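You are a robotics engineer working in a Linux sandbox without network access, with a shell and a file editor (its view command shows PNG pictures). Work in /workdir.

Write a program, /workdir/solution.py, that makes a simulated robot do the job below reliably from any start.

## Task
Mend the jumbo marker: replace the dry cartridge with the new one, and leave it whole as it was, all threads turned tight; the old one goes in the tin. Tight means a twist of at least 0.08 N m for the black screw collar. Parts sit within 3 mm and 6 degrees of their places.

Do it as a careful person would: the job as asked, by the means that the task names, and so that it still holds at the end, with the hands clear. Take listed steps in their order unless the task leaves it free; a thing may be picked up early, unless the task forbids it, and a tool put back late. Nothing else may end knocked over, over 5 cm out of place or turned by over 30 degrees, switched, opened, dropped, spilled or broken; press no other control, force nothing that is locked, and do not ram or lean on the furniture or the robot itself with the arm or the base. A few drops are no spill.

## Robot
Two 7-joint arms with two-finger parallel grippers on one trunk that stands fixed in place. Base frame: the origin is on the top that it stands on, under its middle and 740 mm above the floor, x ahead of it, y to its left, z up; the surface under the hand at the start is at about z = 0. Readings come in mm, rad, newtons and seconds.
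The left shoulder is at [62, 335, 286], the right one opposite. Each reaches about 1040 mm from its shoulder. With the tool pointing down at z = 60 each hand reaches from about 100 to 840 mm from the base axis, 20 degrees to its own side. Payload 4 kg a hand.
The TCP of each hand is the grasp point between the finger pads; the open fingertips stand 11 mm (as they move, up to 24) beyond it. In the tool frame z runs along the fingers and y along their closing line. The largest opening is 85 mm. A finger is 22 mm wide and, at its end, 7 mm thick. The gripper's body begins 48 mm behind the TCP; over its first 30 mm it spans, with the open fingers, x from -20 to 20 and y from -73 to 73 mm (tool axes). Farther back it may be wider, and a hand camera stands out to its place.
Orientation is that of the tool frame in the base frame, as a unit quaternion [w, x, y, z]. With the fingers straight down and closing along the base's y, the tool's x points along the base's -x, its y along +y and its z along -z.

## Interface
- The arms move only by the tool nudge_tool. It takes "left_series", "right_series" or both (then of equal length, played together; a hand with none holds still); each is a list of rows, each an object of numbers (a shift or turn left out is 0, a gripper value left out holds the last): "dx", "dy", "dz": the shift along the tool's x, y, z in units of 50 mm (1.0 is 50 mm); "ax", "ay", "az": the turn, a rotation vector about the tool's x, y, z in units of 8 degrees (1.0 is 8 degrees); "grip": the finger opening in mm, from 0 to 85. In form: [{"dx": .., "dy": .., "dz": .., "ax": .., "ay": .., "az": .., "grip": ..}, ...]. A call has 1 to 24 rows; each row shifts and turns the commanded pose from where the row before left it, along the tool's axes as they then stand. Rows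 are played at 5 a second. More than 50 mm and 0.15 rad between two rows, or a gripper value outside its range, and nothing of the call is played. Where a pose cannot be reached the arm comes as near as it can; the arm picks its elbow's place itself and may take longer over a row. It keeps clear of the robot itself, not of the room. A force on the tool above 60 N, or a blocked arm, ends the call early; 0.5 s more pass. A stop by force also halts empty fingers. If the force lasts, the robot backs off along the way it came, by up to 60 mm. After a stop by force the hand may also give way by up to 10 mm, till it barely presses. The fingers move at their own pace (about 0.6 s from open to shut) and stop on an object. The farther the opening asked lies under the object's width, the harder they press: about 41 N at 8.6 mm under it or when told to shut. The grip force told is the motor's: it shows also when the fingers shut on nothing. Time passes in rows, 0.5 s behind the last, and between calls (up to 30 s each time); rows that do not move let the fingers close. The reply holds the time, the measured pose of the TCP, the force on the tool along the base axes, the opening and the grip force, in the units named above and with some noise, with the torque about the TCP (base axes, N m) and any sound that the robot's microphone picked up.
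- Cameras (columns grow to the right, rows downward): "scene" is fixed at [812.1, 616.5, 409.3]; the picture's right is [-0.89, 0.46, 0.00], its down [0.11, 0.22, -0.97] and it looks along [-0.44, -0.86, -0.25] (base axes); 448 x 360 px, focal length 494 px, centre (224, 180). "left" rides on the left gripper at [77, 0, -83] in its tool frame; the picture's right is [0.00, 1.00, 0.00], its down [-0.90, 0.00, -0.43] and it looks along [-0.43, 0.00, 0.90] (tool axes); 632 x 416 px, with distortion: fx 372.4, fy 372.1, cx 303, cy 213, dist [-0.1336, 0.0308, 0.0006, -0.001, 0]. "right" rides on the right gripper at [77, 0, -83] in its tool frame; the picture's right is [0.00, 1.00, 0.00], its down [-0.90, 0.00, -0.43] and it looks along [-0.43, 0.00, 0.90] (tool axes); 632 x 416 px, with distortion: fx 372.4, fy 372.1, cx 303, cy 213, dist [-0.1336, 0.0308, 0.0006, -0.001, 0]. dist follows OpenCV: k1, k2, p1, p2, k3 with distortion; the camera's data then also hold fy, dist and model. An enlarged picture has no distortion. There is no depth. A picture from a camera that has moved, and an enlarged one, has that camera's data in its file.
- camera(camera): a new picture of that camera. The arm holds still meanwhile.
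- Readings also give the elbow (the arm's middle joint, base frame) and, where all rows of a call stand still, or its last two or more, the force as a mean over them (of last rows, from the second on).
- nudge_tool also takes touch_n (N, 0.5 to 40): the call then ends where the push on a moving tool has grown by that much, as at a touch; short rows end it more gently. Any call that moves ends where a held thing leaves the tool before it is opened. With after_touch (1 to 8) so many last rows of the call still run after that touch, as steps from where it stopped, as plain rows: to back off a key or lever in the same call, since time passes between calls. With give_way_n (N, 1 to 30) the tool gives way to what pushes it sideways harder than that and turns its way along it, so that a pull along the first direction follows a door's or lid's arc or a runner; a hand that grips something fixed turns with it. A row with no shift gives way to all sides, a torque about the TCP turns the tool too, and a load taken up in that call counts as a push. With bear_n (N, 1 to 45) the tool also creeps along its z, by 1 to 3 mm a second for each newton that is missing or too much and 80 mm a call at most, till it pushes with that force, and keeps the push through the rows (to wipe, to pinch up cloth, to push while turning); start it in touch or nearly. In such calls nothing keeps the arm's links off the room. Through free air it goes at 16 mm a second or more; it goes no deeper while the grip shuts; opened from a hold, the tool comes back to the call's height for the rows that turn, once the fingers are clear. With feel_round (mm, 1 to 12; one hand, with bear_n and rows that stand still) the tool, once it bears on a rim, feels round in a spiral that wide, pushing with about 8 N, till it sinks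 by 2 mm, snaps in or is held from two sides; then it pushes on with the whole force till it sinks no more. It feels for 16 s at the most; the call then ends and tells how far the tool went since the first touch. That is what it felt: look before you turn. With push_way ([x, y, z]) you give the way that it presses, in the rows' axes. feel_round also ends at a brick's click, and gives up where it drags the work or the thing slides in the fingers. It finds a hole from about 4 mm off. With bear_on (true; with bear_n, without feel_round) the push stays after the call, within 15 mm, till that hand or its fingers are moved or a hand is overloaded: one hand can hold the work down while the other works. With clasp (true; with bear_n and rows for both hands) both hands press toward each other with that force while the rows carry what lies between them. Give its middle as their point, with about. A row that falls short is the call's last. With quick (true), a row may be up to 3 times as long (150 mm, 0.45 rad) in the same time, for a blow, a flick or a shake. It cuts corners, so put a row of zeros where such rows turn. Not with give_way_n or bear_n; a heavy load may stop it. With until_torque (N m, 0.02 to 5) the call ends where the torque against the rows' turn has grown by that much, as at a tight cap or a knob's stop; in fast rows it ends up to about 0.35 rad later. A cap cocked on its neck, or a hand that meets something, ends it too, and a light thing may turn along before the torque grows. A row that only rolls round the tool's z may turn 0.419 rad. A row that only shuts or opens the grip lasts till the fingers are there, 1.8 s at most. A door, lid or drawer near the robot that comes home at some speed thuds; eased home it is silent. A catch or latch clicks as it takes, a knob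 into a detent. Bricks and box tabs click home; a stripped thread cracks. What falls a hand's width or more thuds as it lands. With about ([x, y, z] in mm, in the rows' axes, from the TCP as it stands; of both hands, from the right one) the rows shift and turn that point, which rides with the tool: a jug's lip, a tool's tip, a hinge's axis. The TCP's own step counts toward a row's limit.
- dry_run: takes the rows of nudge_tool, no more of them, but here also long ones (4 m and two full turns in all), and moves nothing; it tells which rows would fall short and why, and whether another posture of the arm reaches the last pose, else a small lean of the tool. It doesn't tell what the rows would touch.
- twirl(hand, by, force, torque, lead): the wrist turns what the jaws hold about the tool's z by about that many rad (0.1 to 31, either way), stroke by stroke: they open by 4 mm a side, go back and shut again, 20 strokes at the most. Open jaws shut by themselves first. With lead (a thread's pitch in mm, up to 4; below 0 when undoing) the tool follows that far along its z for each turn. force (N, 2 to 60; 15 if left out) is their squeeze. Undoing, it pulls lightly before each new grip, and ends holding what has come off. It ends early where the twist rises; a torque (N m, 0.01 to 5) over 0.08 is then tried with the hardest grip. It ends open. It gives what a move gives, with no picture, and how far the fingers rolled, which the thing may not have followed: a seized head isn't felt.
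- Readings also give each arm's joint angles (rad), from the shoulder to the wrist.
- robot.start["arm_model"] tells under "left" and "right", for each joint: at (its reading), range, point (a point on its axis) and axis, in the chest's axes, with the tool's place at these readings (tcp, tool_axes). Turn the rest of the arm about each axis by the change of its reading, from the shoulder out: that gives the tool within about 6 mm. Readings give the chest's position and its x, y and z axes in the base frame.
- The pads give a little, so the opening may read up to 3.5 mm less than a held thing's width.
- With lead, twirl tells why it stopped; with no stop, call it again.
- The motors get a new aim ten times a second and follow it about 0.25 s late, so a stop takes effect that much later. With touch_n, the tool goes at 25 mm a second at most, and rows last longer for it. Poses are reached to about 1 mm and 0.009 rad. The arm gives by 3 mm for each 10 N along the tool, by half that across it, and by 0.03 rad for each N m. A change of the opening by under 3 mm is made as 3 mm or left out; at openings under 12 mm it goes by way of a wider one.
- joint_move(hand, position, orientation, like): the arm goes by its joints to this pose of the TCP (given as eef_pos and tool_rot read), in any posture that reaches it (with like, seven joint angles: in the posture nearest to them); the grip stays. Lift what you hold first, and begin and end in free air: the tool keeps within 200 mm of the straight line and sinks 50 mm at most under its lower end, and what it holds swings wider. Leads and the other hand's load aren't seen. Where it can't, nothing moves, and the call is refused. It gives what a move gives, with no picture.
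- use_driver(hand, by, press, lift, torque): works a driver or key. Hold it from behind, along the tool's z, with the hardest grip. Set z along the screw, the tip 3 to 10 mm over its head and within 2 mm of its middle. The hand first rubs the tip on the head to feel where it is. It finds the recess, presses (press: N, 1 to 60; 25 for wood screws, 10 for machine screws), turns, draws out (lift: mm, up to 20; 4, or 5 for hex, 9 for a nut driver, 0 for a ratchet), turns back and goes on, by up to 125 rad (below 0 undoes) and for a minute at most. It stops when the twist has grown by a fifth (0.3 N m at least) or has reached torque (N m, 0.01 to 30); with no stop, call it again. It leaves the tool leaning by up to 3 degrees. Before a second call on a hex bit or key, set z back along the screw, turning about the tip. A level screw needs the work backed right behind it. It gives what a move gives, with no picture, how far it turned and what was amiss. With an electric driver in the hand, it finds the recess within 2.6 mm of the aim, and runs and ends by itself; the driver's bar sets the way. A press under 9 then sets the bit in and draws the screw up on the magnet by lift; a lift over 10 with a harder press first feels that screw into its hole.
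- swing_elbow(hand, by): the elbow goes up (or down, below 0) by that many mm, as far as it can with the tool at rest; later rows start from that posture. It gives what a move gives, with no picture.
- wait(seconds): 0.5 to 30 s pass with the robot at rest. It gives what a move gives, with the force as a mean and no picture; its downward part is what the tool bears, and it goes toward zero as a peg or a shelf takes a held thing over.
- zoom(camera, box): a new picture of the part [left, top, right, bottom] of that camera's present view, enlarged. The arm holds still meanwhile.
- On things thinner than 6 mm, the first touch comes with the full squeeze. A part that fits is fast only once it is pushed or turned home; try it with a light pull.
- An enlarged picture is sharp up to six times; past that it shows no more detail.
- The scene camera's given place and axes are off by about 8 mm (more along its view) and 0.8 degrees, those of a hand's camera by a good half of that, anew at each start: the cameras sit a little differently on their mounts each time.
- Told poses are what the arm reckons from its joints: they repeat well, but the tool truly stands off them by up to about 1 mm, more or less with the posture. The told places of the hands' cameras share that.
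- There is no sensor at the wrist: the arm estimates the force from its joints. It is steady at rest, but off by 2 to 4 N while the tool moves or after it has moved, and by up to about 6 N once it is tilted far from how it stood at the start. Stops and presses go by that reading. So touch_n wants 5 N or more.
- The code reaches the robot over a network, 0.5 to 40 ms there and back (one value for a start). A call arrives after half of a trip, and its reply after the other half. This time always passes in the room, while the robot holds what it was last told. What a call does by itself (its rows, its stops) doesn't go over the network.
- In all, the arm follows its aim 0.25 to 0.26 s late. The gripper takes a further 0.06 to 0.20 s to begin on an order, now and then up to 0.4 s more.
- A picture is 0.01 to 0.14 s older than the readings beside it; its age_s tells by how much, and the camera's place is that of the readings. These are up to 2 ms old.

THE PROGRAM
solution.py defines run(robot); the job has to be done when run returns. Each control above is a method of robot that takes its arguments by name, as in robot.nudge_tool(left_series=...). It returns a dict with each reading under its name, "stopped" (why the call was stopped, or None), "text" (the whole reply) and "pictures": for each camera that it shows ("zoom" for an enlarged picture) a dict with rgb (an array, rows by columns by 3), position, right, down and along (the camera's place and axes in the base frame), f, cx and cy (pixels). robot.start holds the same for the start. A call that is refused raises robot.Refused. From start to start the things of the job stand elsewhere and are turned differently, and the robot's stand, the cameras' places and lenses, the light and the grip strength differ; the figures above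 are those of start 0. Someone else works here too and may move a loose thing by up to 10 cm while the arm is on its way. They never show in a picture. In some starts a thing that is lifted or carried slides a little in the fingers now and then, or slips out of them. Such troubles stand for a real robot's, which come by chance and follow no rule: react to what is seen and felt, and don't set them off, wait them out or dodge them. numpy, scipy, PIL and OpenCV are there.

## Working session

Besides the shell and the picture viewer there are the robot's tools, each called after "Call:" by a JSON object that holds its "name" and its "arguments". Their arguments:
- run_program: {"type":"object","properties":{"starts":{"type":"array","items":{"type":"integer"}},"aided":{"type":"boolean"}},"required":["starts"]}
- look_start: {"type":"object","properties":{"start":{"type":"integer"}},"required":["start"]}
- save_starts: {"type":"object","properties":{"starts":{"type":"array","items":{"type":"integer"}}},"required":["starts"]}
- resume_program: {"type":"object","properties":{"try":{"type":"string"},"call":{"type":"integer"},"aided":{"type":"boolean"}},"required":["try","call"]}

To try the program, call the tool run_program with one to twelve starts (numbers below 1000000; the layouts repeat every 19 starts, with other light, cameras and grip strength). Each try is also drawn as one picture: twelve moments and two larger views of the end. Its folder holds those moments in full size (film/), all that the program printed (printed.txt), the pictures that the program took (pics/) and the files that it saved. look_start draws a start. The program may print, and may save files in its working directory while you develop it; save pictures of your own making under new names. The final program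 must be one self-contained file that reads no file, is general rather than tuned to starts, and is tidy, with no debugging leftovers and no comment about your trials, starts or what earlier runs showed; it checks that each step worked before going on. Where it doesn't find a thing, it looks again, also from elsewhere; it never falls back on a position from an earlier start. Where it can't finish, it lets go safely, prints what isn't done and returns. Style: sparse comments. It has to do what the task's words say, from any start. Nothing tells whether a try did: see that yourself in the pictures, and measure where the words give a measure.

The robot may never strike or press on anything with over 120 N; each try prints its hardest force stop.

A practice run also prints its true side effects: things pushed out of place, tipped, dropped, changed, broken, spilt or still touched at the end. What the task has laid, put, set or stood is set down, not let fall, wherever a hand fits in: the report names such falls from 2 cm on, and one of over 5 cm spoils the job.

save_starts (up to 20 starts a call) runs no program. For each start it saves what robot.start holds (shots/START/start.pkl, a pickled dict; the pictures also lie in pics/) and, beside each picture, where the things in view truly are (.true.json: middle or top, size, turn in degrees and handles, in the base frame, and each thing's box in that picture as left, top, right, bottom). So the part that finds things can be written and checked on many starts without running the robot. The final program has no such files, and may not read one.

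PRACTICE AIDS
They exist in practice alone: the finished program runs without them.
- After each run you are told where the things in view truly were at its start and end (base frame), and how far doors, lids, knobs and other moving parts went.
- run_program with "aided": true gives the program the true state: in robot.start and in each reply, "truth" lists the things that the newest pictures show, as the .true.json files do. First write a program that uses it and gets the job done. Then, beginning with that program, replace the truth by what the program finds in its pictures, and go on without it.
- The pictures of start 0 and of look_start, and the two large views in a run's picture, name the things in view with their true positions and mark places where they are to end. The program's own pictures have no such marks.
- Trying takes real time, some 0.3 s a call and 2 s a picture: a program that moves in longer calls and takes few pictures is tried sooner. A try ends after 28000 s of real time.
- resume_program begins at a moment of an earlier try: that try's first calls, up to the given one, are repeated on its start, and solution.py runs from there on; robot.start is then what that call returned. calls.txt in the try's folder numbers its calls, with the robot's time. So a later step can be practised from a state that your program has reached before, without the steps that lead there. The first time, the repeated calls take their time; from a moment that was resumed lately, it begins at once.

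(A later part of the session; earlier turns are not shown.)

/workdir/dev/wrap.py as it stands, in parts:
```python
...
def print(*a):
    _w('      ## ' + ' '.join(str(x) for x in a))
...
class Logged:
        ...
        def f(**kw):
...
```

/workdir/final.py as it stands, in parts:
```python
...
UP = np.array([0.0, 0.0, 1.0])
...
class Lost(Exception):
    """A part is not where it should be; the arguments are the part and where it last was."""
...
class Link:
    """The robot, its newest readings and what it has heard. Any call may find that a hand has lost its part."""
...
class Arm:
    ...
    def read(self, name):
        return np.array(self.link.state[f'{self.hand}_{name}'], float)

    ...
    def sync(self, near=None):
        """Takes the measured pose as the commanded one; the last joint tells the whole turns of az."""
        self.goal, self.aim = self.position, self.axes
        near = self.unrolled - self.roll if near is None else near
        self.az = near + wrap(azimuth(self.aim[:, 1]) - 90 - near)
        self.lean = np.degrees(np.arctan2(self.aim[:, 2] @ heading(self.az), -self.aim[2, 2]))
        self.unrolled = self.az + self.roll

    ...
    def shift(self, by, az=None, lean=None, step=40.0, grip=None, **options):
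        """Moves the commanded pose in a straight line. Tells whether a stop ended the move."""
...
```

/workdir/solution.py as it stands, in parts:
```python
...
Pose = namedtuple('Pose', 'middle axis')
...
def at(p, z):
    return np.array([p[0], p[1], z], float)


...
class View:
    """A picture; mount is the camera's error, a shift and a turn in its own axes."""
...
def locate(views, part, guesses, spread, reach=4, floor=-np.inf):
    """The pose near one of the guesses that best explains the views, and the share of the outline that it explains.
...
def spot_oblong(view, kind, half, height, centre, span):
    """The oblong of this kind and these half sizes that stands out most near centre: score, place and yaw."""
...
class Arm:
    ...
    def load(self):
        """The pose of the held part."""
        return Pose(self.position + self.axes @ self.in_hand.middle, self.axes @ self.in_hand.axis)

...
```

View /workdir/check_043.png

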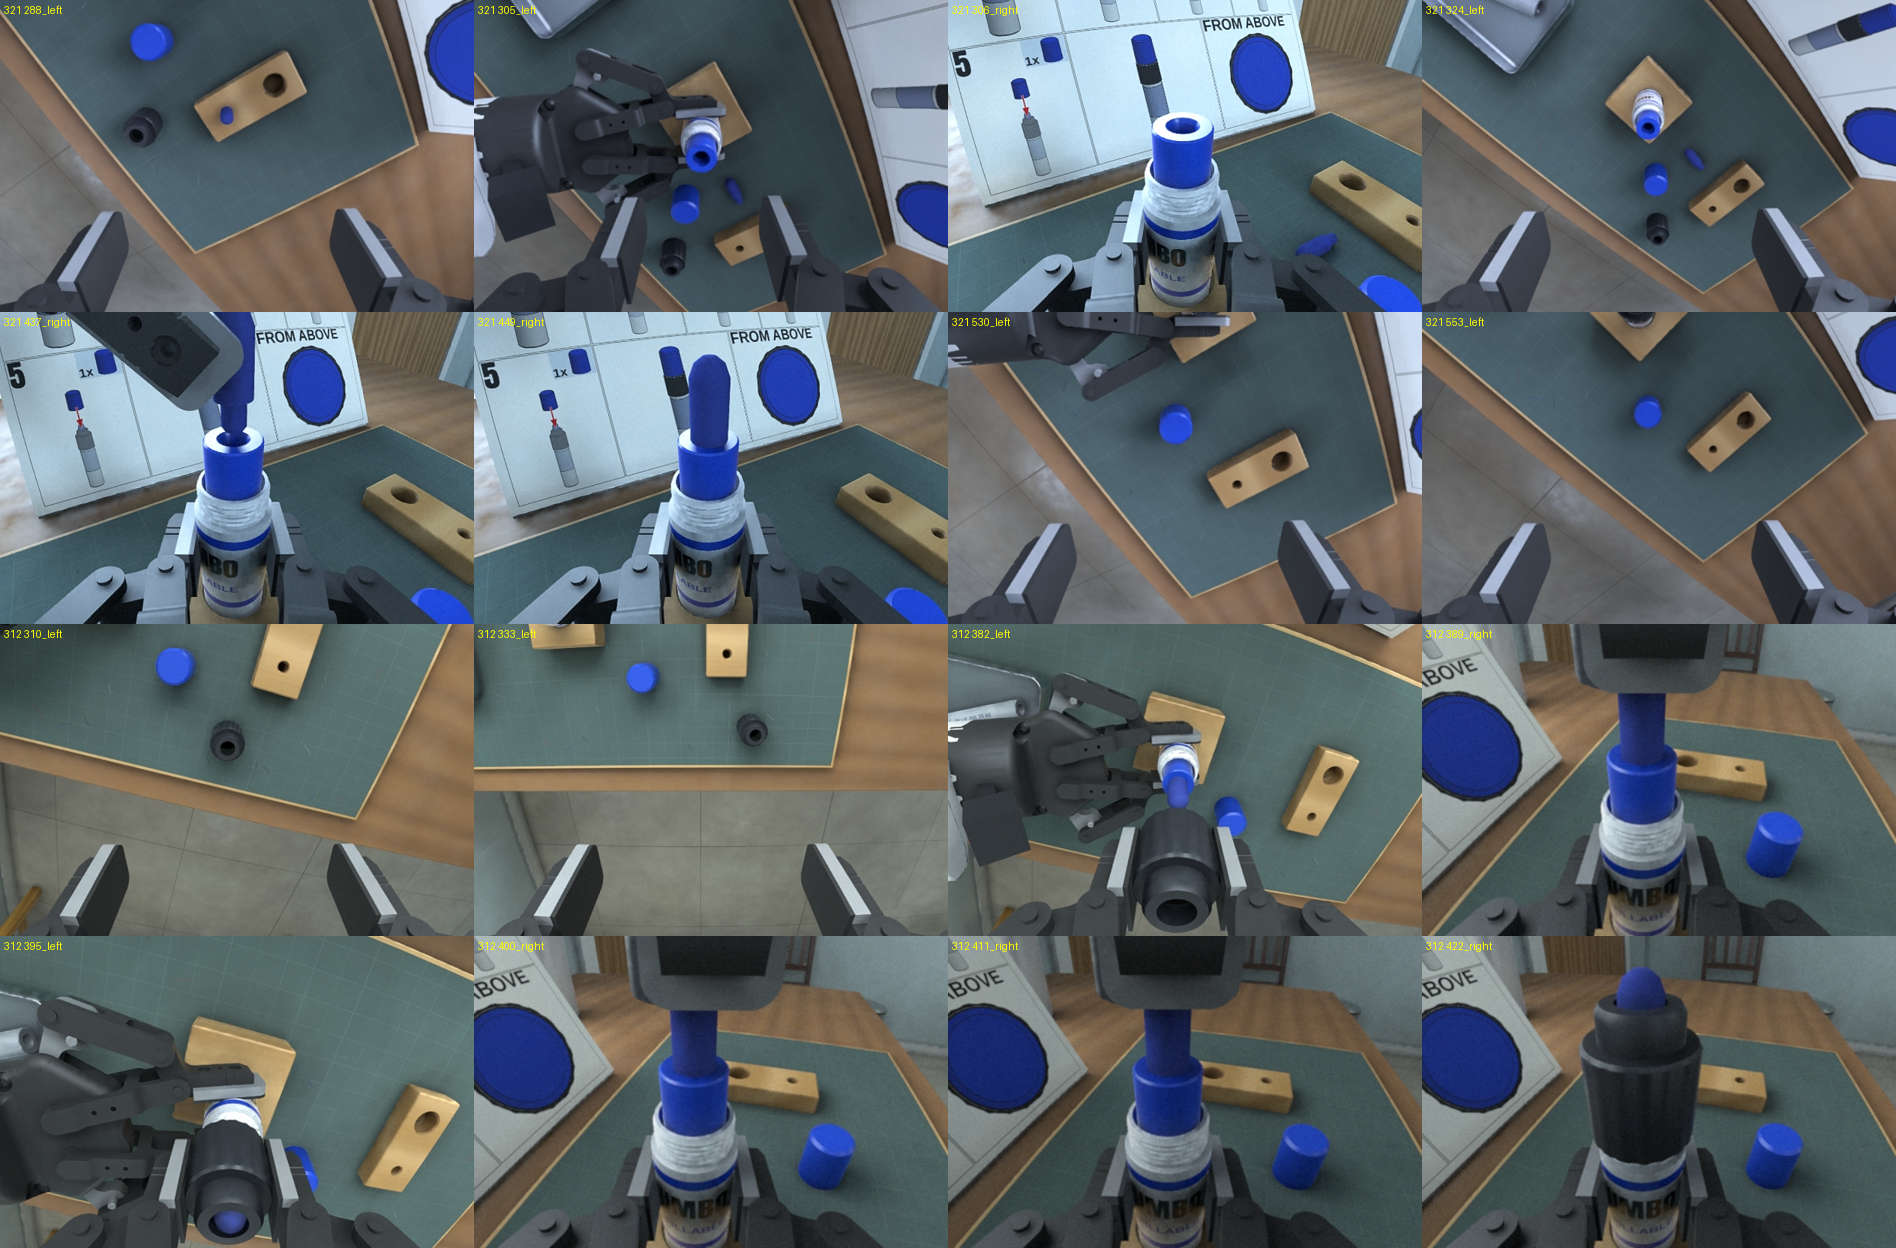

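View /workdir/check_ends.png

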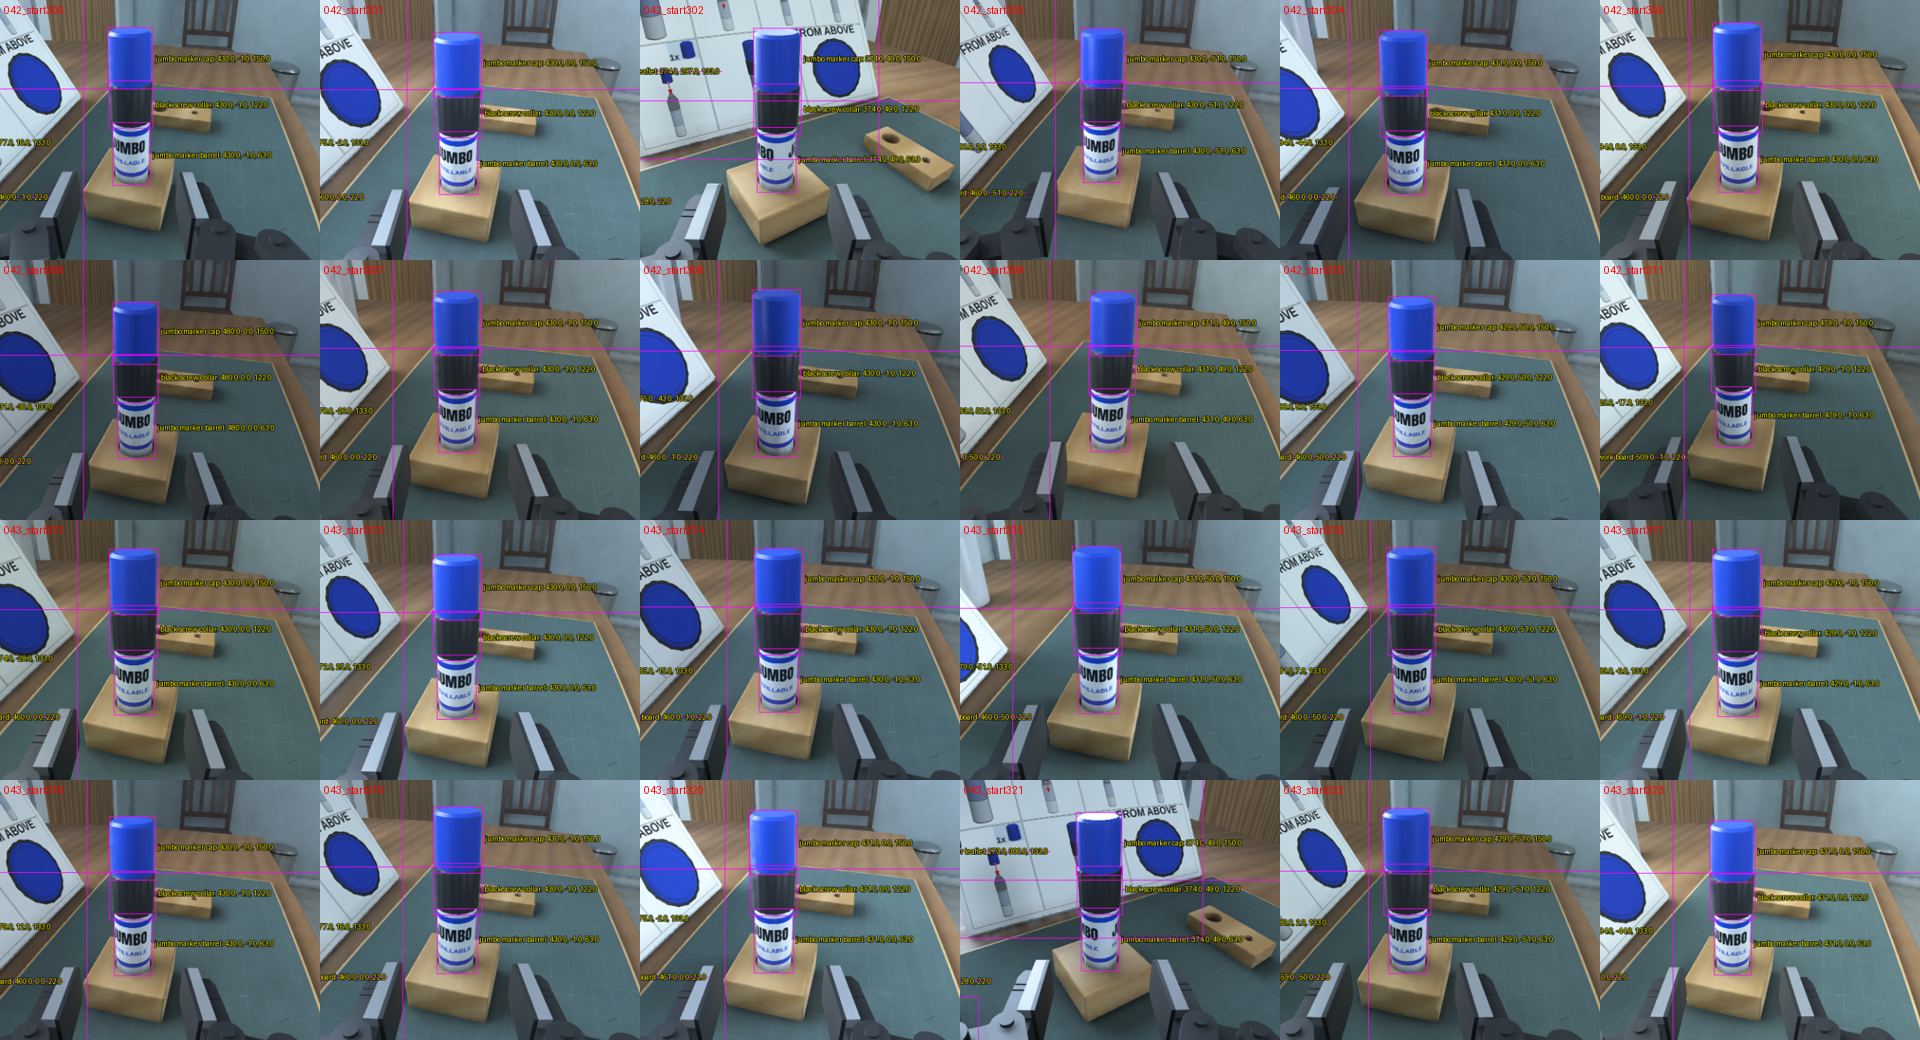

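```bash
cd /workdir; python3 -B - <<'E'
import json, numpy as np, cv2, importlib.util
from PIL import Image
spec=importlib.util.spec_from_file_location('s','solution.py'); S=importlib.util.module_from_spec(spec); spec.loader.exec_module(S)
d='runs/043_start321/pics/'
print(json.load(open(d+'530_left.json')))
def view(n,d=d):
    j=json.load(open(d+n+'.json')); j['rgb']=np.array(Image.open(d+n+'.png').convert('RGB'))
    return S.View(j)
for n in ['288_left','324_left','453_left','530_left','553_left','578_left','589_left']:
    v=view(n)
    sc,p,y=S.spot_oblong(v,'blue',(15,15),40,np.array([470,55,0.]),55)
    pose,m=S.locate([v],S.CAP,[S.Pose(S.at(p,27),S.UP)],(8,8,0.3,0.5,0.5,10),9)
    print(n,round(sc,2),p.round(),pose.middle.round(1),round(m,2))
E
sed -n 486,520p runs/043_start321/calls.txt | tr '\n' ';'
```

```text
{'position': [404.7, 36.7, 293.9], 'right': [-0.2534, 0.9674, 0.0009], 'down': [0.8729, 0.2283, 0.4311], 'along': [0.4168, 0.1101, -0.9023], 'f': 372.4, 'cx': 303.0, 'cy': 213.0, 'fy': 372.1, 'dist': [-0.1336, 0.0308, 0.0006, -0.001, 0], 'model': 'radial', 'age_s': 0.023}
288_left 0.89 [476.  56.  40.] [477.2  53.9  27.1] 0.98
324_left 0.77 [474.  56.  40.] [479.1  57.3  27. ] 1.0
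453_left 0.81 [476.  56.  40.] [475.3  55.4  27.1] 0.77
530_left 0.89 [476.  56.  40.] [476.8  56.   27.1] 0.94
553_left 0.9 [476.  56.  40.] [477.1  55.5  27. ] 1.0
578_left 0.88 [476.  56.  40.] [477.9  53.9  27. ] 1.0
589_left 0.88 [476.  54.  40.] [476.8  55.2  27.1] 0.94
486 625.5 s nudge_tool;487 625.5 s camera;488 626.2 s dry_run;489 626.2 s dry_run;490 631.3 s nudge_tool;491 632.7 s nudge_tool;492 635.0 s nudge_tool;493 635.8 s nudge_tool;494 637.4 s nudge_tool;495 638.9 s nudge_tool;496 639.8 s nudge_tool;497 641.6 s nudge_tool;498 641.6 s dry_run;499 642.9 s nudge_tool;500 643.9 s nudge_tool;501 645.1 s nudge_tool;502 647.0 s nudge_tool;503 648.3 s joint_move;504 660.9 s joint_move;505 660.9 s dry_run;506 660.9 s dry_run;507 666.3 s nudge_tool;508 667.0 s nudge_tool;509 667.0 s camera;510 667.2 s dry_run;511 667.3 s dry_run;512 672.4 s nudge_tool;513 672.5 s camera;514 672.5 s zoom;515 672.6 s dry_run;516 672.6 s dry_run;517 675.5 s nudge_tool;518 675.6 s camera;519 675.6 s zoom;520 676.0 s dry_run;
```

```bash
cd /workdir; cat > solution.py <<'E'
def run(robot):
    s = robot.start
    for k in ('left_eef_pos', 'left_tool_rot', 'left_width', 'left_grasp_force', 'left_force', 'left_joint angles', 'stopped'):
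        print(k, s.get(k))
    print(s.get('text'))
    r = robot.wait(seconds=1)
    print(r['left_width'], r['left_grasp_force'])
    for c in ('left', 'scene', 'right'):
        robot.camera(camera=c)
E
```

```text
(no output)
```

Call:
{"name": "resume_program", "arguments": {"try": "043_start321", "call": 494}}

```text
start 321: the program ran to its end; ended at 639 s after 4 calls; force stops 0; side effects: jumbo barrel is still touched; jumbo cap is still touched; picture: runs/044_start321/film.png
truly, at the start (base frame, mm): cartridge middle [491.0, 174.0, 69.0], turned 45.0 degrees; black screw collar middle [375.0, 49.0, 122.0], turned 45.0 degrees; jumbo marker cap middle [375.0, 49.0, 150.0], turned 45.0 degrees; tin top [247.0, -120.0, 13.0], turned 45.0 degrees; jumbo marker leaflet middle [273.0, 300.0, 133.0], turned 42.0 degrees; jumbo marker barrel middle [375.0, 49.0, 63.0], turned 45.0 degrees; refill work board middle [396.0, 28.0, 22.0], turned 45.0 degrees; tin middle [247.0, -120.0, 23.0], turned 45.0 degrees
truly, at the end (base frame, mm): felt nib middle [374.0, 48.0, 138.0], turned 139.0 degrees; black screw collar middle [374.0, 48.0, 122.0], turned 152.0 degrees; jumbo marker cap middle [479.0, 58.0, 27.0], turned -134.0 degrees; jumbo marker barrel middle [374.0, 48.0, 63.0], turned 33.0 degrees; refill work board middle [395.0, 28.0, 22.0], turned 45.0 degrees; tin middle [247.0, -121.0, 23.0], turned 45.0 degrees; jumbo marker leaflet middle [273.0, 300.0, 133.0], turned 42.0 degrees
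left_eef_pos [477.6, 56.8, 37.5]
left_tool_rot [0.002, 0.992, 0.13, 0.0]
left_width 30.8
left_grasp_force 40.4
left_force [1.6, 1.1, 0.8]
left_joint angles [0.899, 0.822, 0.525, 1.676, -0.545, 0.791, -0.38]
stopped None
clock: 637.4
left_eef_pos: [477.6, 56.8, 37.5]
left_tool_rot: [0.002, 0.992, 0.13, 0.0]
left_force: [1.6, 1.1, 0.8]
left_mean force: [1.58, 1.11, 0.77]
left_ft_torque: [-0.03, 0.56, -0.09]
left_width: 30.8
left_grasp_force: 40.4
left_joint angles: [0.899, 0.822, 0.525, 1.676, -0.545, 0.791, -0.38]
left_elbow: [258.0, 90.8, 569.9]
right_eef_pos: [376.5, 41.3, 81.9]
right_tool_rot: [-0.512, 0.465, 0.608, 0.389]
right_force: [-1.2, 0.5, 6.7]
right_mean force: [-1.05, 0.51, 6.62]
right_ft_torque: [-0.95, -0.44, -0.54]
right_width: 28.9
right_grasp_force: 40.5
right_joint angles: [0.007, 1.203, -0.251, 1.908, 1.766, -1.176, -0.089]
right_elbow: [452.2, -333.0, 438.9]
left joints allow a turn about the tool's z of: [4.712, -3.142]
chest position: [-0.1, 0.0, 285.8]
chest axes: [[1.0, 0.0, 0.0], [0.0, 1.0, 0.0], [0.0, 0.0, 1.0]]
30.8 40.8
```

```bash
cd /workdir; cp final.py solution.py; md5sum solution.py; d=$(ls -d runs/044* | tail -1); echo $d; cat $d/printed.txt; ls $d/pics | tail
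```

```text
9d26a38f39fb823183234f6a423d3a3f  solution.py
runs/044_start321
left_eef_pos [477.6, 56.8, 37.5]
left_tool_rot [0.002, 0.992, 0.13, 0.0]
left_width 30.8
left_grasp_force 40.4
left_force [1.6, 1.1, 0.8]
left_joint angles [0.899, 0.822, 0.525, 1.676, -0.545, 0.791, -0.38]
stopped None
clock: 637.4
left_eef_pos: [477.6, 56.8, 37.5]
left_tool_rot: [0.002, 0.992, 0.13, 0.0]
left_force: [1.6, 1.1, 0.8]
left_mean force: [1.58, 1.11, 0.77]
left_ft_torque: [-0.03, 0.56, -0.09]
left_width: 30.8
left_grasp_force: 40.4
left_joint angles: [0.899, 0.822, 0.525, 1.676, -0.545, 0.791, -0.38]
left_elbow: [258.0, 90.8, 569.9]
right_eef_pos: [376.5, 41.3, 81.9]
right_tool_rot: [-0.512, 0.465, 0.608, 0.389]
right_force: [-1.2, 0.5, 6.7]
right_mean force: [-1.05, 0.51, 6.62]
right_ft_torque: [-0.95, -0.44, -0.54]
right_width: 28.9
right_grasp_force: 40.5
right_joint angles: [0.007, 1.203, -0.251, 1.908, 1.766, -1.176, -0.089]
right_elbow: [452.2, -333.0, 438.9]
left joints allow a turn about the tool's z of: [4.712, -3.142]
chest position: [-0.1, 0.0, 285.8]
chest axes: [[1.0, 0.0, 0.0], [0.0, 1.0, 0.0], [0.0, 0.0, 1.0]]
30.8 40.8
540_left.json
540_left.png
541_scene.json
541_scene.png
542_right.json
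542_right.png
```

```bash
cd /workdir; md5sum solution.py final.py; cat > solution.py <<'E'
def run(robot):
    print(robot.start.get('stopped'))
    print(robot.start.get('text'))
E
```

```text
9d26a38f39fb823183234f6a423d3a3f  solution.py
9d26a38f39fb823183234f6a423d3a3f  final.py
```

Call:
{"name": "resume_program", "arguments": {"try": "043_start321", "call": 495}}

```text
start 321: the program ran to its end; ended at 639 s after 0 calls; force stops 0; side effects: jumbo barrel is still touched; jumbo cap is still touched; picture: runs/045_start321/film.png
truly, at the start (base frame, mm): cartridge middle [491.0, 174.0, 69.0], turned 45.0 degrees; black screw collar middle [375.0, 49.0, 122.0], turned 45.0 degrees; jumbo marker cap middle [375.0, 49.0, 150.0], turned 45.0 degrees; tin top [247.0, -120.0, 13.0], turned 45.0 degrees; jumbo marker leaflet middle [273.0, 300.0, 133.0], turned 42.0 degrees; jumbo marker barrel middle [375.0, 49.0, 63.0], turned 45.0 degrees; refill work board middle [396.0, 28.0, 22.0], turned 45.0 degrees; tin middle [247.0, -120.0, 23.0], turned 45.0 degrees
truly, at the end (base frame, mm): felt nib middle [374.0, 48.0, 138.0], turned 139.0 degrees; black screw collar middle [374.0, 48.0, 122.0], turned 152.0 degrees; jumbo marker cap middle [480.0, 58.0, 52.0], turned -134.0 degrees; jumbo marker barrel middle [374.0, 48.0, 63.0], turned 33.0 degrees; refill work board middle [395.0, 28.0, 22.0], turned 45.0 degrees; jumbo marker leaflet middle [273.0, 300.0, 133.0], turned 42.0 degrees
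None
clock: 638.9
left_eef_pos: [477.7, 57.1, 62.7]
left_tool_rot: [0.002, 0.992, 0.13, 0.001]
left_force: [0.8, -0.8, -1.3]
left_ft_torque: [0.25, 0.36, -0.07]
left_width: 30.8
left_grasp_force: 40.7
left_joint angles: [0.913, 0.778, 0.548, 1.663, -0.513, 0.845, -0.405]
left_elbow: [246.8, 98.0, 582.9]
right_eef_pos: [376.5, 41.2, 81.8]
right_tool_rot: [-0.512, 0.465, 0.608, 0.389]
right_force: [-0.9, 0.3, 6.8]
right_ft_torque: [-0.93, -0.42, -0.51]
right_width: 28.9
right_grasp_force: 40.9
right_joint angles: [0.007, 1.203, -0.251, 1.908, 1.766, -1.176, -0.089]
right_elbow: [452.0, -332.9, 439.1]
left joints allow a turn about the tool's z of: [4.712, -3.142]
chest position: [-0.1, 0.0, 285.8]
chest axes: [[1.0, 0.0, 0.0], [0.0, 1.0, 0.0], [0.0, 0.0, 1.0]]
```

```bash
cd /workdir; cp final.py solution.py; md5sum solution.py final.py; wc -l solution.py
```

```text
9d26a38f39fb823183234f6a423d3a3f  solution.py
9d26a38f39fb823183234f6a423d3a3f  final.py
1286 solution.py
```

```bash
cd /workdir; cat > solution.py <<'E'
def run(robot):
    s = robot.start
    print(s.get('stopped'))
    print('\n'.join(l for l in s['text'].splitlines() if not l.startswith(('right_', 'chest', 'left_joint', 'left joints', 'left_elbow', 'left_ft'))))
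E
d=runs/043_start312; n=$(grep -n zoom $d/calls.txt | head -1 | cut -d: -f1); sed -n "$((n-28)),$((n-10))p" $d/calls.txt | awk '{printf "%s:%s:%s  ", $1,$2,$4}'; echo; sed -n 266,281p runs/043_start321/calls.txt | awk '{printf "%s:%s:%s  ", $1,$2,$4}'
```

```text
275:333.6:dry_run  276:335.8:nudge_tool  277:335.8:camera  278:336.6:dry_run  279:336.6:dry_run  280:337.7:nudge_tool  281:339.7:nudge_tool  282:342.2:nudge_tool  283:343.0:nudge_tool  284:344.7:nudge_tool  285:345.8:nudge_tool  286:346.5:nudge_tool  287:348.9:nudge_tool  288:348.9:dry_run  289:350.2:nudge_tool  290:351.3:nudge_tool  291:352.4:nudge_tool  292:354.3:nudge_tool  293:355.5:joint_move  
266:330.5:nudge_tool  267:332.0:nudge_tool  268:332.0:dry_run  269:333.5:nudge_tool  270:334.4:nudge_tool  271:334.4:dry_run  272:335.7:nudge_tool  273:335.7:camera  274:335.8:camera  275:335.9:dry_run  276:338.0:nudge_tool  277:338.0:camera  278:338.1:camera  279:339.1:nudge_tool  280:339.1:dry_run  281:341.6:nudge_tool  
```

Call:
{"name": "resume_program", "arguments": {"try": "043_start321", "call": 496}}

```text
start 321: the program ran to its end; ended at 640 s after 0 calls; force stops 0; side effects: jumbo barrel is still touched; picture: runs/046_start321/film.png
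truly, at the start (base frame, mm): cartridge middle [491.0, 174.0, 69.0], turned 45.0 degrees; black screw collar middle [375.0, 49.0, 122.0], turned 45.0 degrees; jumbo marker cap middle [375.0, 49.0, 150.0], turned 45.0 degrees; tin top [247.0, -120.0, 13.0], turned 45.0 degrees; jumbo marker leaflet middle [273.0, 300.0, 133.0], turned 42.0 degrees; jumbo marker barrel middle [375.0, 49.0, 63.0], turned 45.0 degrees; refill work board middle [396.0, 28.0, 22.0], turned 45.0 degrees; tin middle [247.0, -120.0, 23.0], turned 45.0 degrees
truly, at the end (base frame, mm): felt nib middle [374.0, 48.0, 138.0], turned 139.0 degrees; black screw collar middle [374.0, 48.0, 122.0], turned 152.0 degrees; jumbo marker cap middle [480.0, 57.0, 27.0], turned -133.0 degrees; jumbo marker barrel middle [374.0, 48.0, 63.0], turned 33.0 degrees; refill work board middle [395.0, 28.0, 22.0], turned 45.0 degrees; jumbo marker leaflet middle [273.0, 300.0, 133.0], turned 42.0 degrees
None
clock: 639.8
left_eef_pos: [477.7, 56.9, 62.6]
left_tool_rot: [0.002, 0.992, 0.13, 0.001]
left_force: [0.8, -0.8, -1.2]
left_mean force: [0.81, -0.83, -1.24]
left_width: 46.4
left_grasp_force: 0.1
```

Call:
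{"name": "resume_program", "arguments": {"try": "042_start301", "call": 289}}

```text
start 301: the program ran to its end; ended at 347 s after 0 calls; force stops 0; side effects: jumbo barrel is still touched; picture: runs/047_start301/film.png
truly, at the start (base frame, mm): cartridge middle [424.0, 170.0, 69.0], turned 90.0 degrees; black screw collar middle [430.0, 0.0, 122.0], turned 90.0 degrees; jumbo marker cap middle [430.0, 0.0, 150.0], turned 90.0 degrees; tin top [460.0, -210.0, 13.0], turned 90.0 degrees; jumbo marker barrel middle [430.0, 0.0, 63.0], turned 90.0 degrees; tin middle [460.0, -210.0, 23.0], turned 90.0 degrees; jumbo marker leaflet middle [175.0, -2.0, 133.0], turned 88.0 degrees; refill work board middle [460.0, 0.0, 22.0], turned 90.0 degrees
truly, at the end (base frame, mm): cartridge middle [431.0, -1.0, 74.0], turned 90.0 degrees; felt nib middle [431.0, -2.0, 138.0], turned 90.0 degrees; black screw collar middle [573.0, 223.0, 30.0], turned -150.0 degrees; jumbo marker cap middle [501.0, 80.0, 27.0], turned 90.0 degrees; dry cartridge middle [461.0, -209.0, 23.0], turned 22.0 degrees; tin top [460.0, -210.0, 13.0], turned 90.0 degrees; jumbo marker barrel middle [430.0, -1.0, 63.0], turned 90.0 degrees; refill work board middle [460.0, 0.0, 22.0], turned 90.0 degrees; tin middle [460.0, -210.0, 23.0], turned 90.0 degrees; jumbo marker leaflet middle [175.0, -2.0, 133.0], turned 88.0 degrees
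None
clock: 347.4
left_eef_pos: [554.5, 140.6, 35.5]
left_tool_rot: [0.001, -0.131, 0.991, 0.001]
left_force: [0.3, 0.0, 0.8]
left_mean force: [0.38, 0.01, 0.85]
left_width: 0.0
left_grasp_force: 34.1
```

Call:
{"name": "resume_program", "arguments": {"try": "042_start306", "call": 373}}

```text
start 306: the program ran to its end; ended at 498 s after 0 calls; force stops 0; side effects: jumbo barrel is still touched; picture: runs/048_start306/film.png
truly, at the start (base frame, mm): cartridge middle [474.0, 170.0, 69.0], turned 90.0 degrees; black screw collar middle [480.0, 0.0, 122.0], turned 90.0 degrees; jumbo marker cap middle [480.0, 0.0, 150.0], turned 90.0 degrees; tin top [510.0, -210.0, 13.0], turned 90.0 degrees; jumbo marker leaflet middle [231.0, -30.0, 133.0], turned 88.0 degrees; jumbo marker barrel middle [480.0, 0.0, 63.0], turned 90.0 degrees; tin middle [510.0, -210.0, 23.0], turned 90.0 degrees
truly, at the end (base frame, mm): cartridge middle [480.0, 0.0, 74.0], turned 89.0 degrees; felt nib middle [480.0, 1.0, 138.0], turned 87.0 degrees; black screw collar middle [480.0, 0.0, 122.0], turned -151.0 degrees; jumbo marker cap middle [556.0, 29.0, 27.0], turned 89.0 degrees; dry cartridge middle [510.0, -208.0, 23.0], turned 22.0 degrees; tin top [510.0, -210.0, 13.0], turned 90.0 degrees; jumbo marker barrel middle [480.0, 0.0, 63.0], turned 87.0 degrees; refill work board middle [510.0, 0.0, 22.0], turned 90.0 degrees; tin middle [510.0, -210.0, 23.0], turned 90.0 degrees; jumbo marker leaflet middle [231.0, -30.0, 133.0], turned 88.0 degrees
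None
clock: 498.4
left_eef_pos: [551.7, 81.4, 35.8]
left_tool_rot: [0.001, -0.128, 0.992, -0.001]
left_force: [0.1, 1.4, -0.6]
left_mean force: [0.18, 1.39, -0.6]
left_width: 0.0
left_grasp_force: 27.1
```

Call:
{"name": "resume_program", "arguments": {"try": "042_start310", "call": 285}}

```text
start 310: the program ran to its end; ended at 339 s after 0 calls; force stops 0; side effects: jumbo barrel is still touched; picture: runs/049_start310/film.png
truly, at the start (base frame, mm): cartridge middle [424.0, 220.0, 69.0], turned 90.0 degrees; black screw collar middle [430.0, 50.0, 122.0], turned 90.0 degrees; jumbo marker cap middle [430.0, 50.0, 150.0], turned 90.0 degrees; tin top [460.0, -160.0, 13.0], turned 90.0 degrees; tin middle [460.0, -160.0, 23.0], turned 90.0 degrees; jumbo marker barrel middle [430.0, 50.0, 63.0], turned 90.0 degrees; refill work board middle [460.0, 50.0, 22.0], turned 90.0 degrees; jumbo marker leaflet middle [180.0, 9.0, 133.0], turned 87.0 degrees
truly, at the end (base frame, mm): cartridge middle [430.0, 49.0, 74.0], turned 90.0 degrees; felt nib middle [430.0, 48.0, 138.0], turned 90.0 degrees; black screw collar middle [515.0, 275.0, 30.0], turned -142.0 degrees; jumbo marker cap middle [500.0, 129.0, 27.0], turned 90.0 degrees; dry cartridge middle [460.0, -161.0, 23.0], turned 22.0 degrees; tin top [460.0, -160.0, 13.0], turned 90.0 degrees; jumbo marker barrel middle [429.0, 49.0, 63.0], turned 90.0 degrees; refill work board middle [460.0, 50.0, 22.0], turned 90.0 degrees; tin middle [460.0, -160.0, 23.0], turned 90.0 degrees; jumbo marker leaflet middle [180.0, 9.0, 133.0], turned 87.0 degrees
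None
clock: 338.9
left_eef_pos: [555.6, 186.5, 35.3]
left_tool_rot: [0.0, -0.13, 0.991, 0.001]
left_force: [0.1, -1.9, -0.9]
left_mean force: [0.13, -1.92, -0.88]
left_width: 0.0
left_grasp_force: 33.6
```

```bash
cd /workdir; cp solution.py probe_readings.py; cp final.py solution.py; md5sum solution.py final.py
```

```text
9d26a38f39fb823183234f6a423d3a3f  solution.py
9d26a38f39fb823183234f6a423d3a3f  final.py
```

```bash
cd /workdir; md5sum solution.py final.py; grep -rn "held thing left" --include=printed.txt runs | cut -c1-330 | head -20; ls *.py *.sh src 2>/dev/null; cat mk.sh
python3 - <<'E'
src=open('final.py').read()
src=src[:src.index('def run(robot):')]
src+='''def run(robot):
    link = Link(robot)
    left = link.arms[0]
    left.sync(-165.0)
    def show(r):
        print('stopped:', r['stopped'])
        print('\\n'.join(l for l in r['text'].splitlines() if not l.startswith(('right_', 'chest', 'left_joint', 'left joints', 'left_elbow', 'left_ft'))))
        print()
    left.shift(UP * 25, step=6)
    show(link.state)
    for _ in range(3):
        show(robot.wait(seconds=0.5))
    robot.camera(camera='left')
'''
open('solution.py','w').write(src)
E
```

```text
9d26a38f39fb823183234f6a423d3a3f  solution.py
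9d26a38f39fb823183234f6a423d3a3f  final.py
final.py
mk.sh
probe_readings.py
solution.py
summ.py

src:
a_head.py
b_vision.py
c_motion.py
d_job.py
e_job.py
#!/bin/bash
cd /workdir; cat src/*.py | grep -v '# dev$' > final.py; cat src/*.py dev/wrap.py "$@" > solution.py; python3 -m py_compile solution.py final.py && wc -l final.py
```

Call:
{"name": "resume_program", "arguments": {"try": "043_start321", "call": 494}}

```text
start 321: the program ran to its end; ended at 642 s after 5 calls; force stops 0; side effects: jumbo barrel is still touched; jumbo cap is still touched; picture: runs/050_start321/film.png
truly, at the start (base frame, mm): cartridge middle [491.0, 174.0, 69.0], turned 45.0 degrees; black screw collar middle [375.0, 49.0, 122.0], turned 45.0 degrees; jumbo marker cap middle [375.0, 49.0, 150.0], turned 45.0 degrees; tin top [247.0, -120.0, 13.0], turned 45.0 degrees; jumbo marker leaflet middle [273.0, 300.0, 133.0], turned 42.0 degrees; jumbo marker barrel middle [375.0, 49.0, 63.0], turned 45.0 degrees; refill work board middle [396.0, 28.0, 22.0], turned 45.0 degrees; tin middle [247.0, -120.0, 23.0], turned 45.0 degrees
truly, at the end (base frame, mm): felt nib middle [374.0, 48.0, 138.0], turned 139.0 degrees; black screw collar middle [374.0, 48.0, 122.0], turned 152.0 degrees; jumbo marker cap middle [480.0, 58.0, 52.0], turned -134.0 degrees; jumbo marker barrel middle [374.0, 48.0, 63.0], turned 33.0 degrees; refill work board middle [395.0, 28.0, 22.0], turned 45.0 degrees; jumbo marker leaflet middle [273.0, 300.0, 133.0], turned 42.0 degrees
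stopped: None
clock: 638.9
left_eef_pos: [478.0, 57.2, 62.1]
left_tool_rot: [-0.003, 0.992, 0.13, 0.0]
left_force: [1.0, -0.9, -1.3]
left_width: 30.8
left_grasp_force: 41.1

stopped: None
clock: 639.9
left_eef_pos: [477.9, 57.1, 61.7]
left_tool_rot: [-0.002, 0.992, 0.13, -0.001]
left_force: [1.2, -1.0, -1.4]
left_mean force: [1.18, -1.02, -1.38]
left_width: 30.8
left_grasp_force: 40.7

stopped: None
clock: 641.0
left_eef_pos: [477.9, 57.0, 61.8]
left_tool_rot: [-0.002, 0.992, 0.13, -0.001]
left_force: [1.2, -0.9, -1.4]
left_mean force: [1.19, -1.0, -1.39]
left_width: 30.8
left_grasp_force: 40.9

stopped: None
clock: 642.0
left_eef_pos: [477.9, 57.0, 61.8]
left_tool_rot: [-0.002, 0.992, 0.13, -0.001]
left_force: [1.1, -1.0, -1.4]
left_mean force: [1.18, -1.0, -1.39]
left_width: 30.8
left_grasp_force: 41.1
```

```bash
cd /workdir; cp solution.py probe_lift.py; cp final.py solution.py; md5sum solution.py final.py
```

```text
9d26a38f39fb823183234f6a423d3a3f  solution.py
9d26a38f39fb823183234f6a423d3a3f  final.py
```

```bash
cd /workdir; cat dev/wrap.py | head -80; ls dev; grep -rIl "held thing" runs | head -20; grep -rIh "held thing" runs --include=*.txt --include=*.log | cut -c1-300 | sort | uniq -c | sort -rn | head -20
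cat > solution.py <<'E'
def run(robot):
    s = robot.start
    print(list(s))
    print(s.get('stopped'))
    print('\n'.join(l for l in s['text'].splitlines() if not l.startswith(('right_', 'chest', 'left_joint', 'left joints', 'left_elbow', 'left_ft'))))
E
```

```text
# ================================================================ dev wrapper
import traceback, builtins
np.set_printoptions(precision=2, suppress=True, linewidth=200)
_log = open('log.txt', 'w')
def _w(s):
    _log.write(s + '\n'); _log.flush()
def print(*a):
    _w('      ## ' + ' '.join(str(x) for x in a))
SHORT = {'cartridge': 'NEW', 'dry cartridge': 'DRY', 'felt nib': 'NIB', 'black screw collar': 'COL', 'jumbo marker cap': 'CAP', 'jumbo marker barrel': 'BAR', 'tin': 'TIN', 'refill work board': 'BOARD', 'jumbo marker leaflet': 'LEAF'}
class Logged:
    def __init__(s, robot):
        s.r = robot; s.Refused = robot.Refused; s.n = 0; s.T = {}; s.start = s.eat(dict(robot.start), 'start')
    def eat(s, rep, line):
        ch = []
        for t in rep.pop('truth', None) or []:
            if 'centre' in t:
                k = SHORT.get(t['name'], t['name']); v = (*[round(x) for x in t['centre']], round(t['yaw']), round(t['tilt']))
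                if s.T.get(k) != v: ch.append(f'{k}{v}'.replace(' ', ''))
                s.T[k] = v
        _w(line + ('   {' + ' '.join(ch) + '}' if ch else ''))
        return rep
    def __getattr__(s, name):
        def f(**kw):
            s.n += 1
            try: rep = dict(getattr(s.r, name)(**kw))
            except s.Refused as e:
                _w(f'{s.n} {name} REFUSED {e}'); raise
            h = kw.get('hand') or kw.get('camera') or ('left' if 'left_series' in kw else 'right')
            line = f"{s.n} {name[:3]} {h[0]}"
            if name not in ('camera', 'zoom', 'dry_run'):
                q = rep[h + '_tool_rot']; R = Rotation.from_quat([*q[1:], q[0]]).as_matrix(); az = azimuth(R[:, 1]) - 90
                lean = np.degrees(np.arctan2(R[:, 2] @ heading(az), -R[2, 2]))
                opts = ' '.join(f'{k[:5]}={v}' for k, v in kw.items() if k in ('touch_n', 'until_torque', 'bear_n', 'feel_round'))
                o = 'right' if h == 'left' else 'left'
                line += f" t{rep['clock']:.0f} {rep[h+'_eef_pos']} az{az:.1f} ln{lean:.1f} F{rep[h+'_force']} Tz{rep[h+'_ft_torque'][2]} w{rep[h+'_width']} g{rep[h+'_grasp_force']:.0f} oz{rep[o+'_eef_pos'][2]} J{np.round(rep[h+'_joint angles'], 1).tolist()} {opts}".replace(', ', ',')
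                extra = [l for l in rep['text'].split('\n') if l and not l.startswith(('left_', 'right_', 'clock', 'chest', 'left joints allow', 'right joints allow', 'truth', 'Truth'))]
                if extra: line += ' >> ' + ' | '.join(extra)[:260]
            return s.eat(rep, line)
        return f
def dev_tin(job):
    t = job.link.robot.T['TIN']; return np.array([t[0], t[1], 0.]), t[3]
_run = run
def run(robot):
    try: _run(Logged(robot))
    except Exception:
        _w(traceback.format_exc()); builtins.print(traceback.format_exc()[-600:])
after.sh
brief.sh
cal0.py
cal1.py
col0.py
cover.py
crop.py
e1.py
e10.py
e11.py
e12.py
e13.py
e2.py
e3.py
e4.py
e5.py
e6.py
e7.py
e8.py
e9.py
inject.py
kin0.py
last.sh
lean.py
lib0.py
load.py
mont.py
p1.py
p2.py
p3.py
p4.py
pics.py
q1.py
q2.py
slides.py
starts.py
sub.py
t1.py
t2.py
t3.py
t_mouth.py
t_room.py
t_s1.py
t_s2.py
t_sight.py
t_spot.py
tint.py
tint2.py
vis0.py
wrap.py
runs/027_start3/solution.py
runs/027_start10/solution.py
runs/039_start100/log.txt
runs/039_start100/solution.py
runs/028_start7/log.txt
runs/028_start7/solution.py
runs/025_start8/solution.py
runs/035_start108/solution.py
runs/040_start8/solution.py
runs/029_start36/solution.py
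runs/027_start6/solution.py
runs/040_start7/solution.py
runs/033_start9/solution.py
runs/028_start17/solution.py
runs/029_start55/solution.py
runs/043_start318/solution.py
runs/025_start1/solution.py
runs/024_start22/solution.py
runs/042_start304/solution.py
runs/041_start20/log.txt
      1 99 nud l t162 [457.6,100.3,205.0] az-248.4 ln-0.1 F[1.0,-1.0,3.0] Tz0.08 w9.1 g0 oz81.3 oT-0.06  >> heard: thud | stopped in row 13 (left hand): the held thing left the tool; the commanded pose is now the measured one   {NIB(463,66,15,-159,89)}
      1 560 nud l t798 [534.7,59.5,182.4] az-195.7 ln-44.8 F[2.6,-0.8,-0.4] Tz-0.27 w0.0 g34 oz330.0 J[1.3,0.6,0.9,2.2,-2.4,0.2,2.0]  >> stopped in row 4 (left hand): the held thing left the tool; the commanded pose is now the measured one   {CAP(568,46,24,73,91)}
      1 439 nud l t654 [464.2,120.0,271.1] az22.1 ln-1.6 F[1.3,-1.1,0.0] Tz-0.23 w0.0 g29 oz330.0 J[0.4,0.4,-0.1,1.5,0.0,1.3,2.3]  >> heard: thud | stopped in row 24 (left hand): the held thing left the tool; the commanded pose is now the measured one   {CAP(544,155,28,43,178)}
      1 379 nud l t572 [619.6,117.1,69.4] az-224.8 ln-60.0 F[0.4,-0.8,0.1] Tz0.13 w0.0 g34 oz81.9 J[-0.6,1.4,-1.1,2.1,-0.2,-0.6,1.5]  >> heard: thud | stopped in row 4 (left hand): the held thing left the tool; the commanded pose is now the measured one   {NEW(376,48,74,36,0) CAP(634,99,27,-53,180)}
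      1 321 nud l t399 [445.4,77.1,191.0] az-194.2 ln-18.1 F[0.9,0.8,0.4] Tz-0.32 w10.4 g0 oz330.3 J[1.1,0.3,0.5,2.0,-0.1,0.6,-0.3]  >> heard: thud | stopped in row 4 (left hand): the held thing left the tool; the commanded pose is now the measured one   {NIB(467,77,15,142,90)}
      1 263 nud l t339 [428.0,48.5,209.6] az15.1 ln0.0 F[0.2,0.1,-0.2] Tz0.11 w10.0 g0 oz81.1 J[0.3,0.5,-0.6,1.6,0.3,1.1,1.9]  >> heard: thud | stopped in row 5 (left hand): the held thing left the tool; the commanded pose is now the measured one
      1 214 nud l t304 [478.1,170.5,80.6] az14.9 ln0.2 F[0.8,-1.6,-0.3] Tz0.05 w10.0 g0 oz82.1 oT0.2  >> stopped in row 5 (left hand): the held thing left the tool; the commanded pose is now the measured one   {NIB(477,170,44,90,2)}
      1 194 nud l t331 [375.7,48.6,167.6] az14.9 ln-0.0 F[-1.4,-1.7,-0.2] Tz-0.13 w0.0 g23 oz81.6 J[0.4,0.5,-0.5,1.8,0.3,0.9,1.9]  >> stopped in row 8 (left hand): the held thing left the tool; the commanded pose is now the measured one   {DRY(375,49,77,45,1)}
      1 178 nud l t245 [430.3,-2.0,166.5] az15.2 ln0.0 F[0.8,-0.1,0.8] Tz-0.18 w0.0 g25 oz81.4 J[0.7,0.6,-0.1,1.5,0.0,1.0,2.1]  >> stopped in row 8 (left hand): the held thing left the tool; the commanded pose is now the measured one   {DRY(429,-1,77,90,1) BAR(430,0,63,90,0)}
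      1 147 nud l t217 [427.5,48.5,174.1] az14.7 ln0.3 F[1.9,0.1,0.3] Tz0.11 w0.0 g29 oz81.8 J[0.3,0.5,-0.5,1.6,0.3,1.0,2.0]  >> stopped in row 9 (left hand): the held thing left the tool; the commanded pose is now the measured one
      1 143 nud l t260 [516.0,128.3,209.4] az-13.0 ln0.0 F[-2.9,-0.6,-0.6] Tz0.02 w10.0 g0 oz81.8 J[0.1,0.6,-0.4,1.5,0.2,1.2,2.8]  >> heard: thud | stopped in row 5 (left hand): the held thing left the tool; the commanded pose is now the measured one   {NIB(473,103,27,39,0)}
      1 129 nud l t190 [468.3,197.1,210.2] az14.6 ln0.1 F[-0.7,0.1,0.0] Tz0.07 w10.0 g0 oz81.6 J[-0.0,0.4,-0.5,1.7,0.2,1.1,2.4]  >> heard: thud | stopped in row 5 (left hand): the held thing left the tool; the commanded pose is now the measured one
      1 122 nud l t180 [467.6,137.9,209.3] az14.7 ln0.2 F[0.5,0.7,-1.3] Tz-0.04 w10.0 g0 oz82.2 J[0.2,0.4,-0.3,1.6,0.2,1.1,2.3]  >> heard: thud | stopped in row 5 (left hand): the held thing left the tool; the commanded pose is now the measured one   {NIB(460,68,15,16,89)}
      1 119 nud l t181 [477.3,167.4,210.1] az14.6 ln0.3 F[0.2,-1.0,-0.6] Tz0.04 w10.0 g0 oz81.5 J[0.1,0.4,-0.3,1.6,0.2,1.1,2.4]  >> heard: thud | stopped in row 5 (left hand): the held thing left the tool; the commanded pose is now the measured one   {NIB(452,116,22,101,53) BAR(429,-1,63,90,0)}
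      1 118 nud l t196 [481.8,-1.0,159.8] az14.8 ln0.1 F[0.3,-0.3,-1.7] Tz-0.07 w0.0 g27 oz82.1 oT-0.11  >> stopped in row 6 (left hand): the held thing left the tool; the commanded pose is now the measured one
      1 118 nud l t188 [432.6,0.5,175.5] az14.8 ln0.1 F[0.0,1.5,2.2] Tz0.08 w0.0 g31 oz81.2 oT0.09  >> stopped in row 9 (left hand): the held thing left the tool; the commanded pose is now the measured one   {DRY(431,-1,95,89,1)}
```

Call:
{"name": "resume_program", "arguments": {"try": "043_start321", "call": 269}}

```text
start 321: the program ran to its end; ended at 333 s after 0 calls; force stops 0; side effects: jumbo barrel is still touched; picture: runs/051_start321/film.png
truly, at the start (base frame, mm): cartridge middle [491.0, 174.0, 69.0], turned 45.0 degrees; black screw collar middle [375.0, 49.0, 122.0], turned 45.0 degrees; jumbo marker cap middle [375.0, 49.0, 150.0], turned 45.0 degrees; tin top [247.0, -120.0, 13.0], turned 45.0 degrees; jumbo marker leaflet middle [273.0, 300.0, 133.0], turned 42.0 degrees; jumbo marker barrel middle [375.0, 49.0, 63.0], turned 45.0 degrees; refill work board middle [396.0, 28.0, 22.0], turned 45.0 degrees; tin middle [247.0, -120.0, 23.0], turned 45.0 degrees
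truly, at the end (base frame, mm): cartridge middle [374.0, 48.0, 74.0], turned 48.0 degrees; felt nib middle [454.0, 107.0, 17.0], turned -44.0 degrees; black screw collar middle [562.0, 60.0, 30.0], turned 164.0 degrees; jumbo marker cap middle [480.0, 57.0, 27.0], turned -134.0 degrees; tin top [247.0, -121.0, 13.0], turned 45.0 degrees; jumbo marker barrel middle [374.0, 49.0, 63.0], turned 45.0 degrees; refill work board middle [395.0, 28.0, 22.0], turned 45.0 degrees; tin middle [247.0, -121.0, 23.0], turned 45.0 degrees; jumbo marker leaflet middle [273.0, 300.0, 133.0], turned 42.0 degrees
['stopped', 'text', 'clock', 'left_eef_pos', 'left_tool_rot', 'left_force', 'left_ft_torque', 'left_width', 'left_grasp_force', 'left_joint angles', 'left_elbow', 'right_eef_pos', 'right_tool_rot', 'right_force', 'right_ft_torque', 'right_width', 'right_grasp_force', 'right_joint angles', 'right_elbow', "left joints allow a turn about the tool's z of", 'chest position', 'chest axes', 'heard', 'stopped in row 5 (left hand)', 'pictures', 'arm_model']
stopped in row 5 (left hand): the held thing left the tool; the commanded pose is now the measured one
clock: 333.5
left_eef_pos: [371.5, 49.5, 210.2]
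left_tool_rot: [0.002, -0.13, 0.992, 0.0]
left_force: [1.7, -1.1, -1.0]
left_width: 10.3
left_grasp_force: 0.0
heard: thud, thud
stopped in row 5 (left hand): the held thing left the tool; the commanded pose is now the measured one
```

```bash
cd /workdir; cp final.py solution.py; md5sum solution.py final.py
```

```text
9d26a38f39fb823183234f6a423d3a3f  solution.py
9d26a38f39fb823183234f6a423d3a3f  final.py
```

```bash
cd /workdir; cat src/*.py | grep -v '# dev$' | md5sum; md5sum final.py; cat > dev/trace_lost.py <<'E'

_init = Lost.__init__
def _traced(self, *a):
    _init(self, *a)
    print('LOST', a[0].name, a[1], ' < '.join(f'{f.name}:{f.lineno}' for f in traceback.extract_stack()[-9:-1][::-1]))
Lost.__init__ = _traced
E
cat final.py dev/wrap.py dev/trace_lost.py > solution.py; python3 -m py_compile solution.py && echo ok
```

```text
9d26a38f39fb823183234f6a423d3a3f  -
9d26a38f39fb823183234f6a423d3a3f  final.py
ok
```

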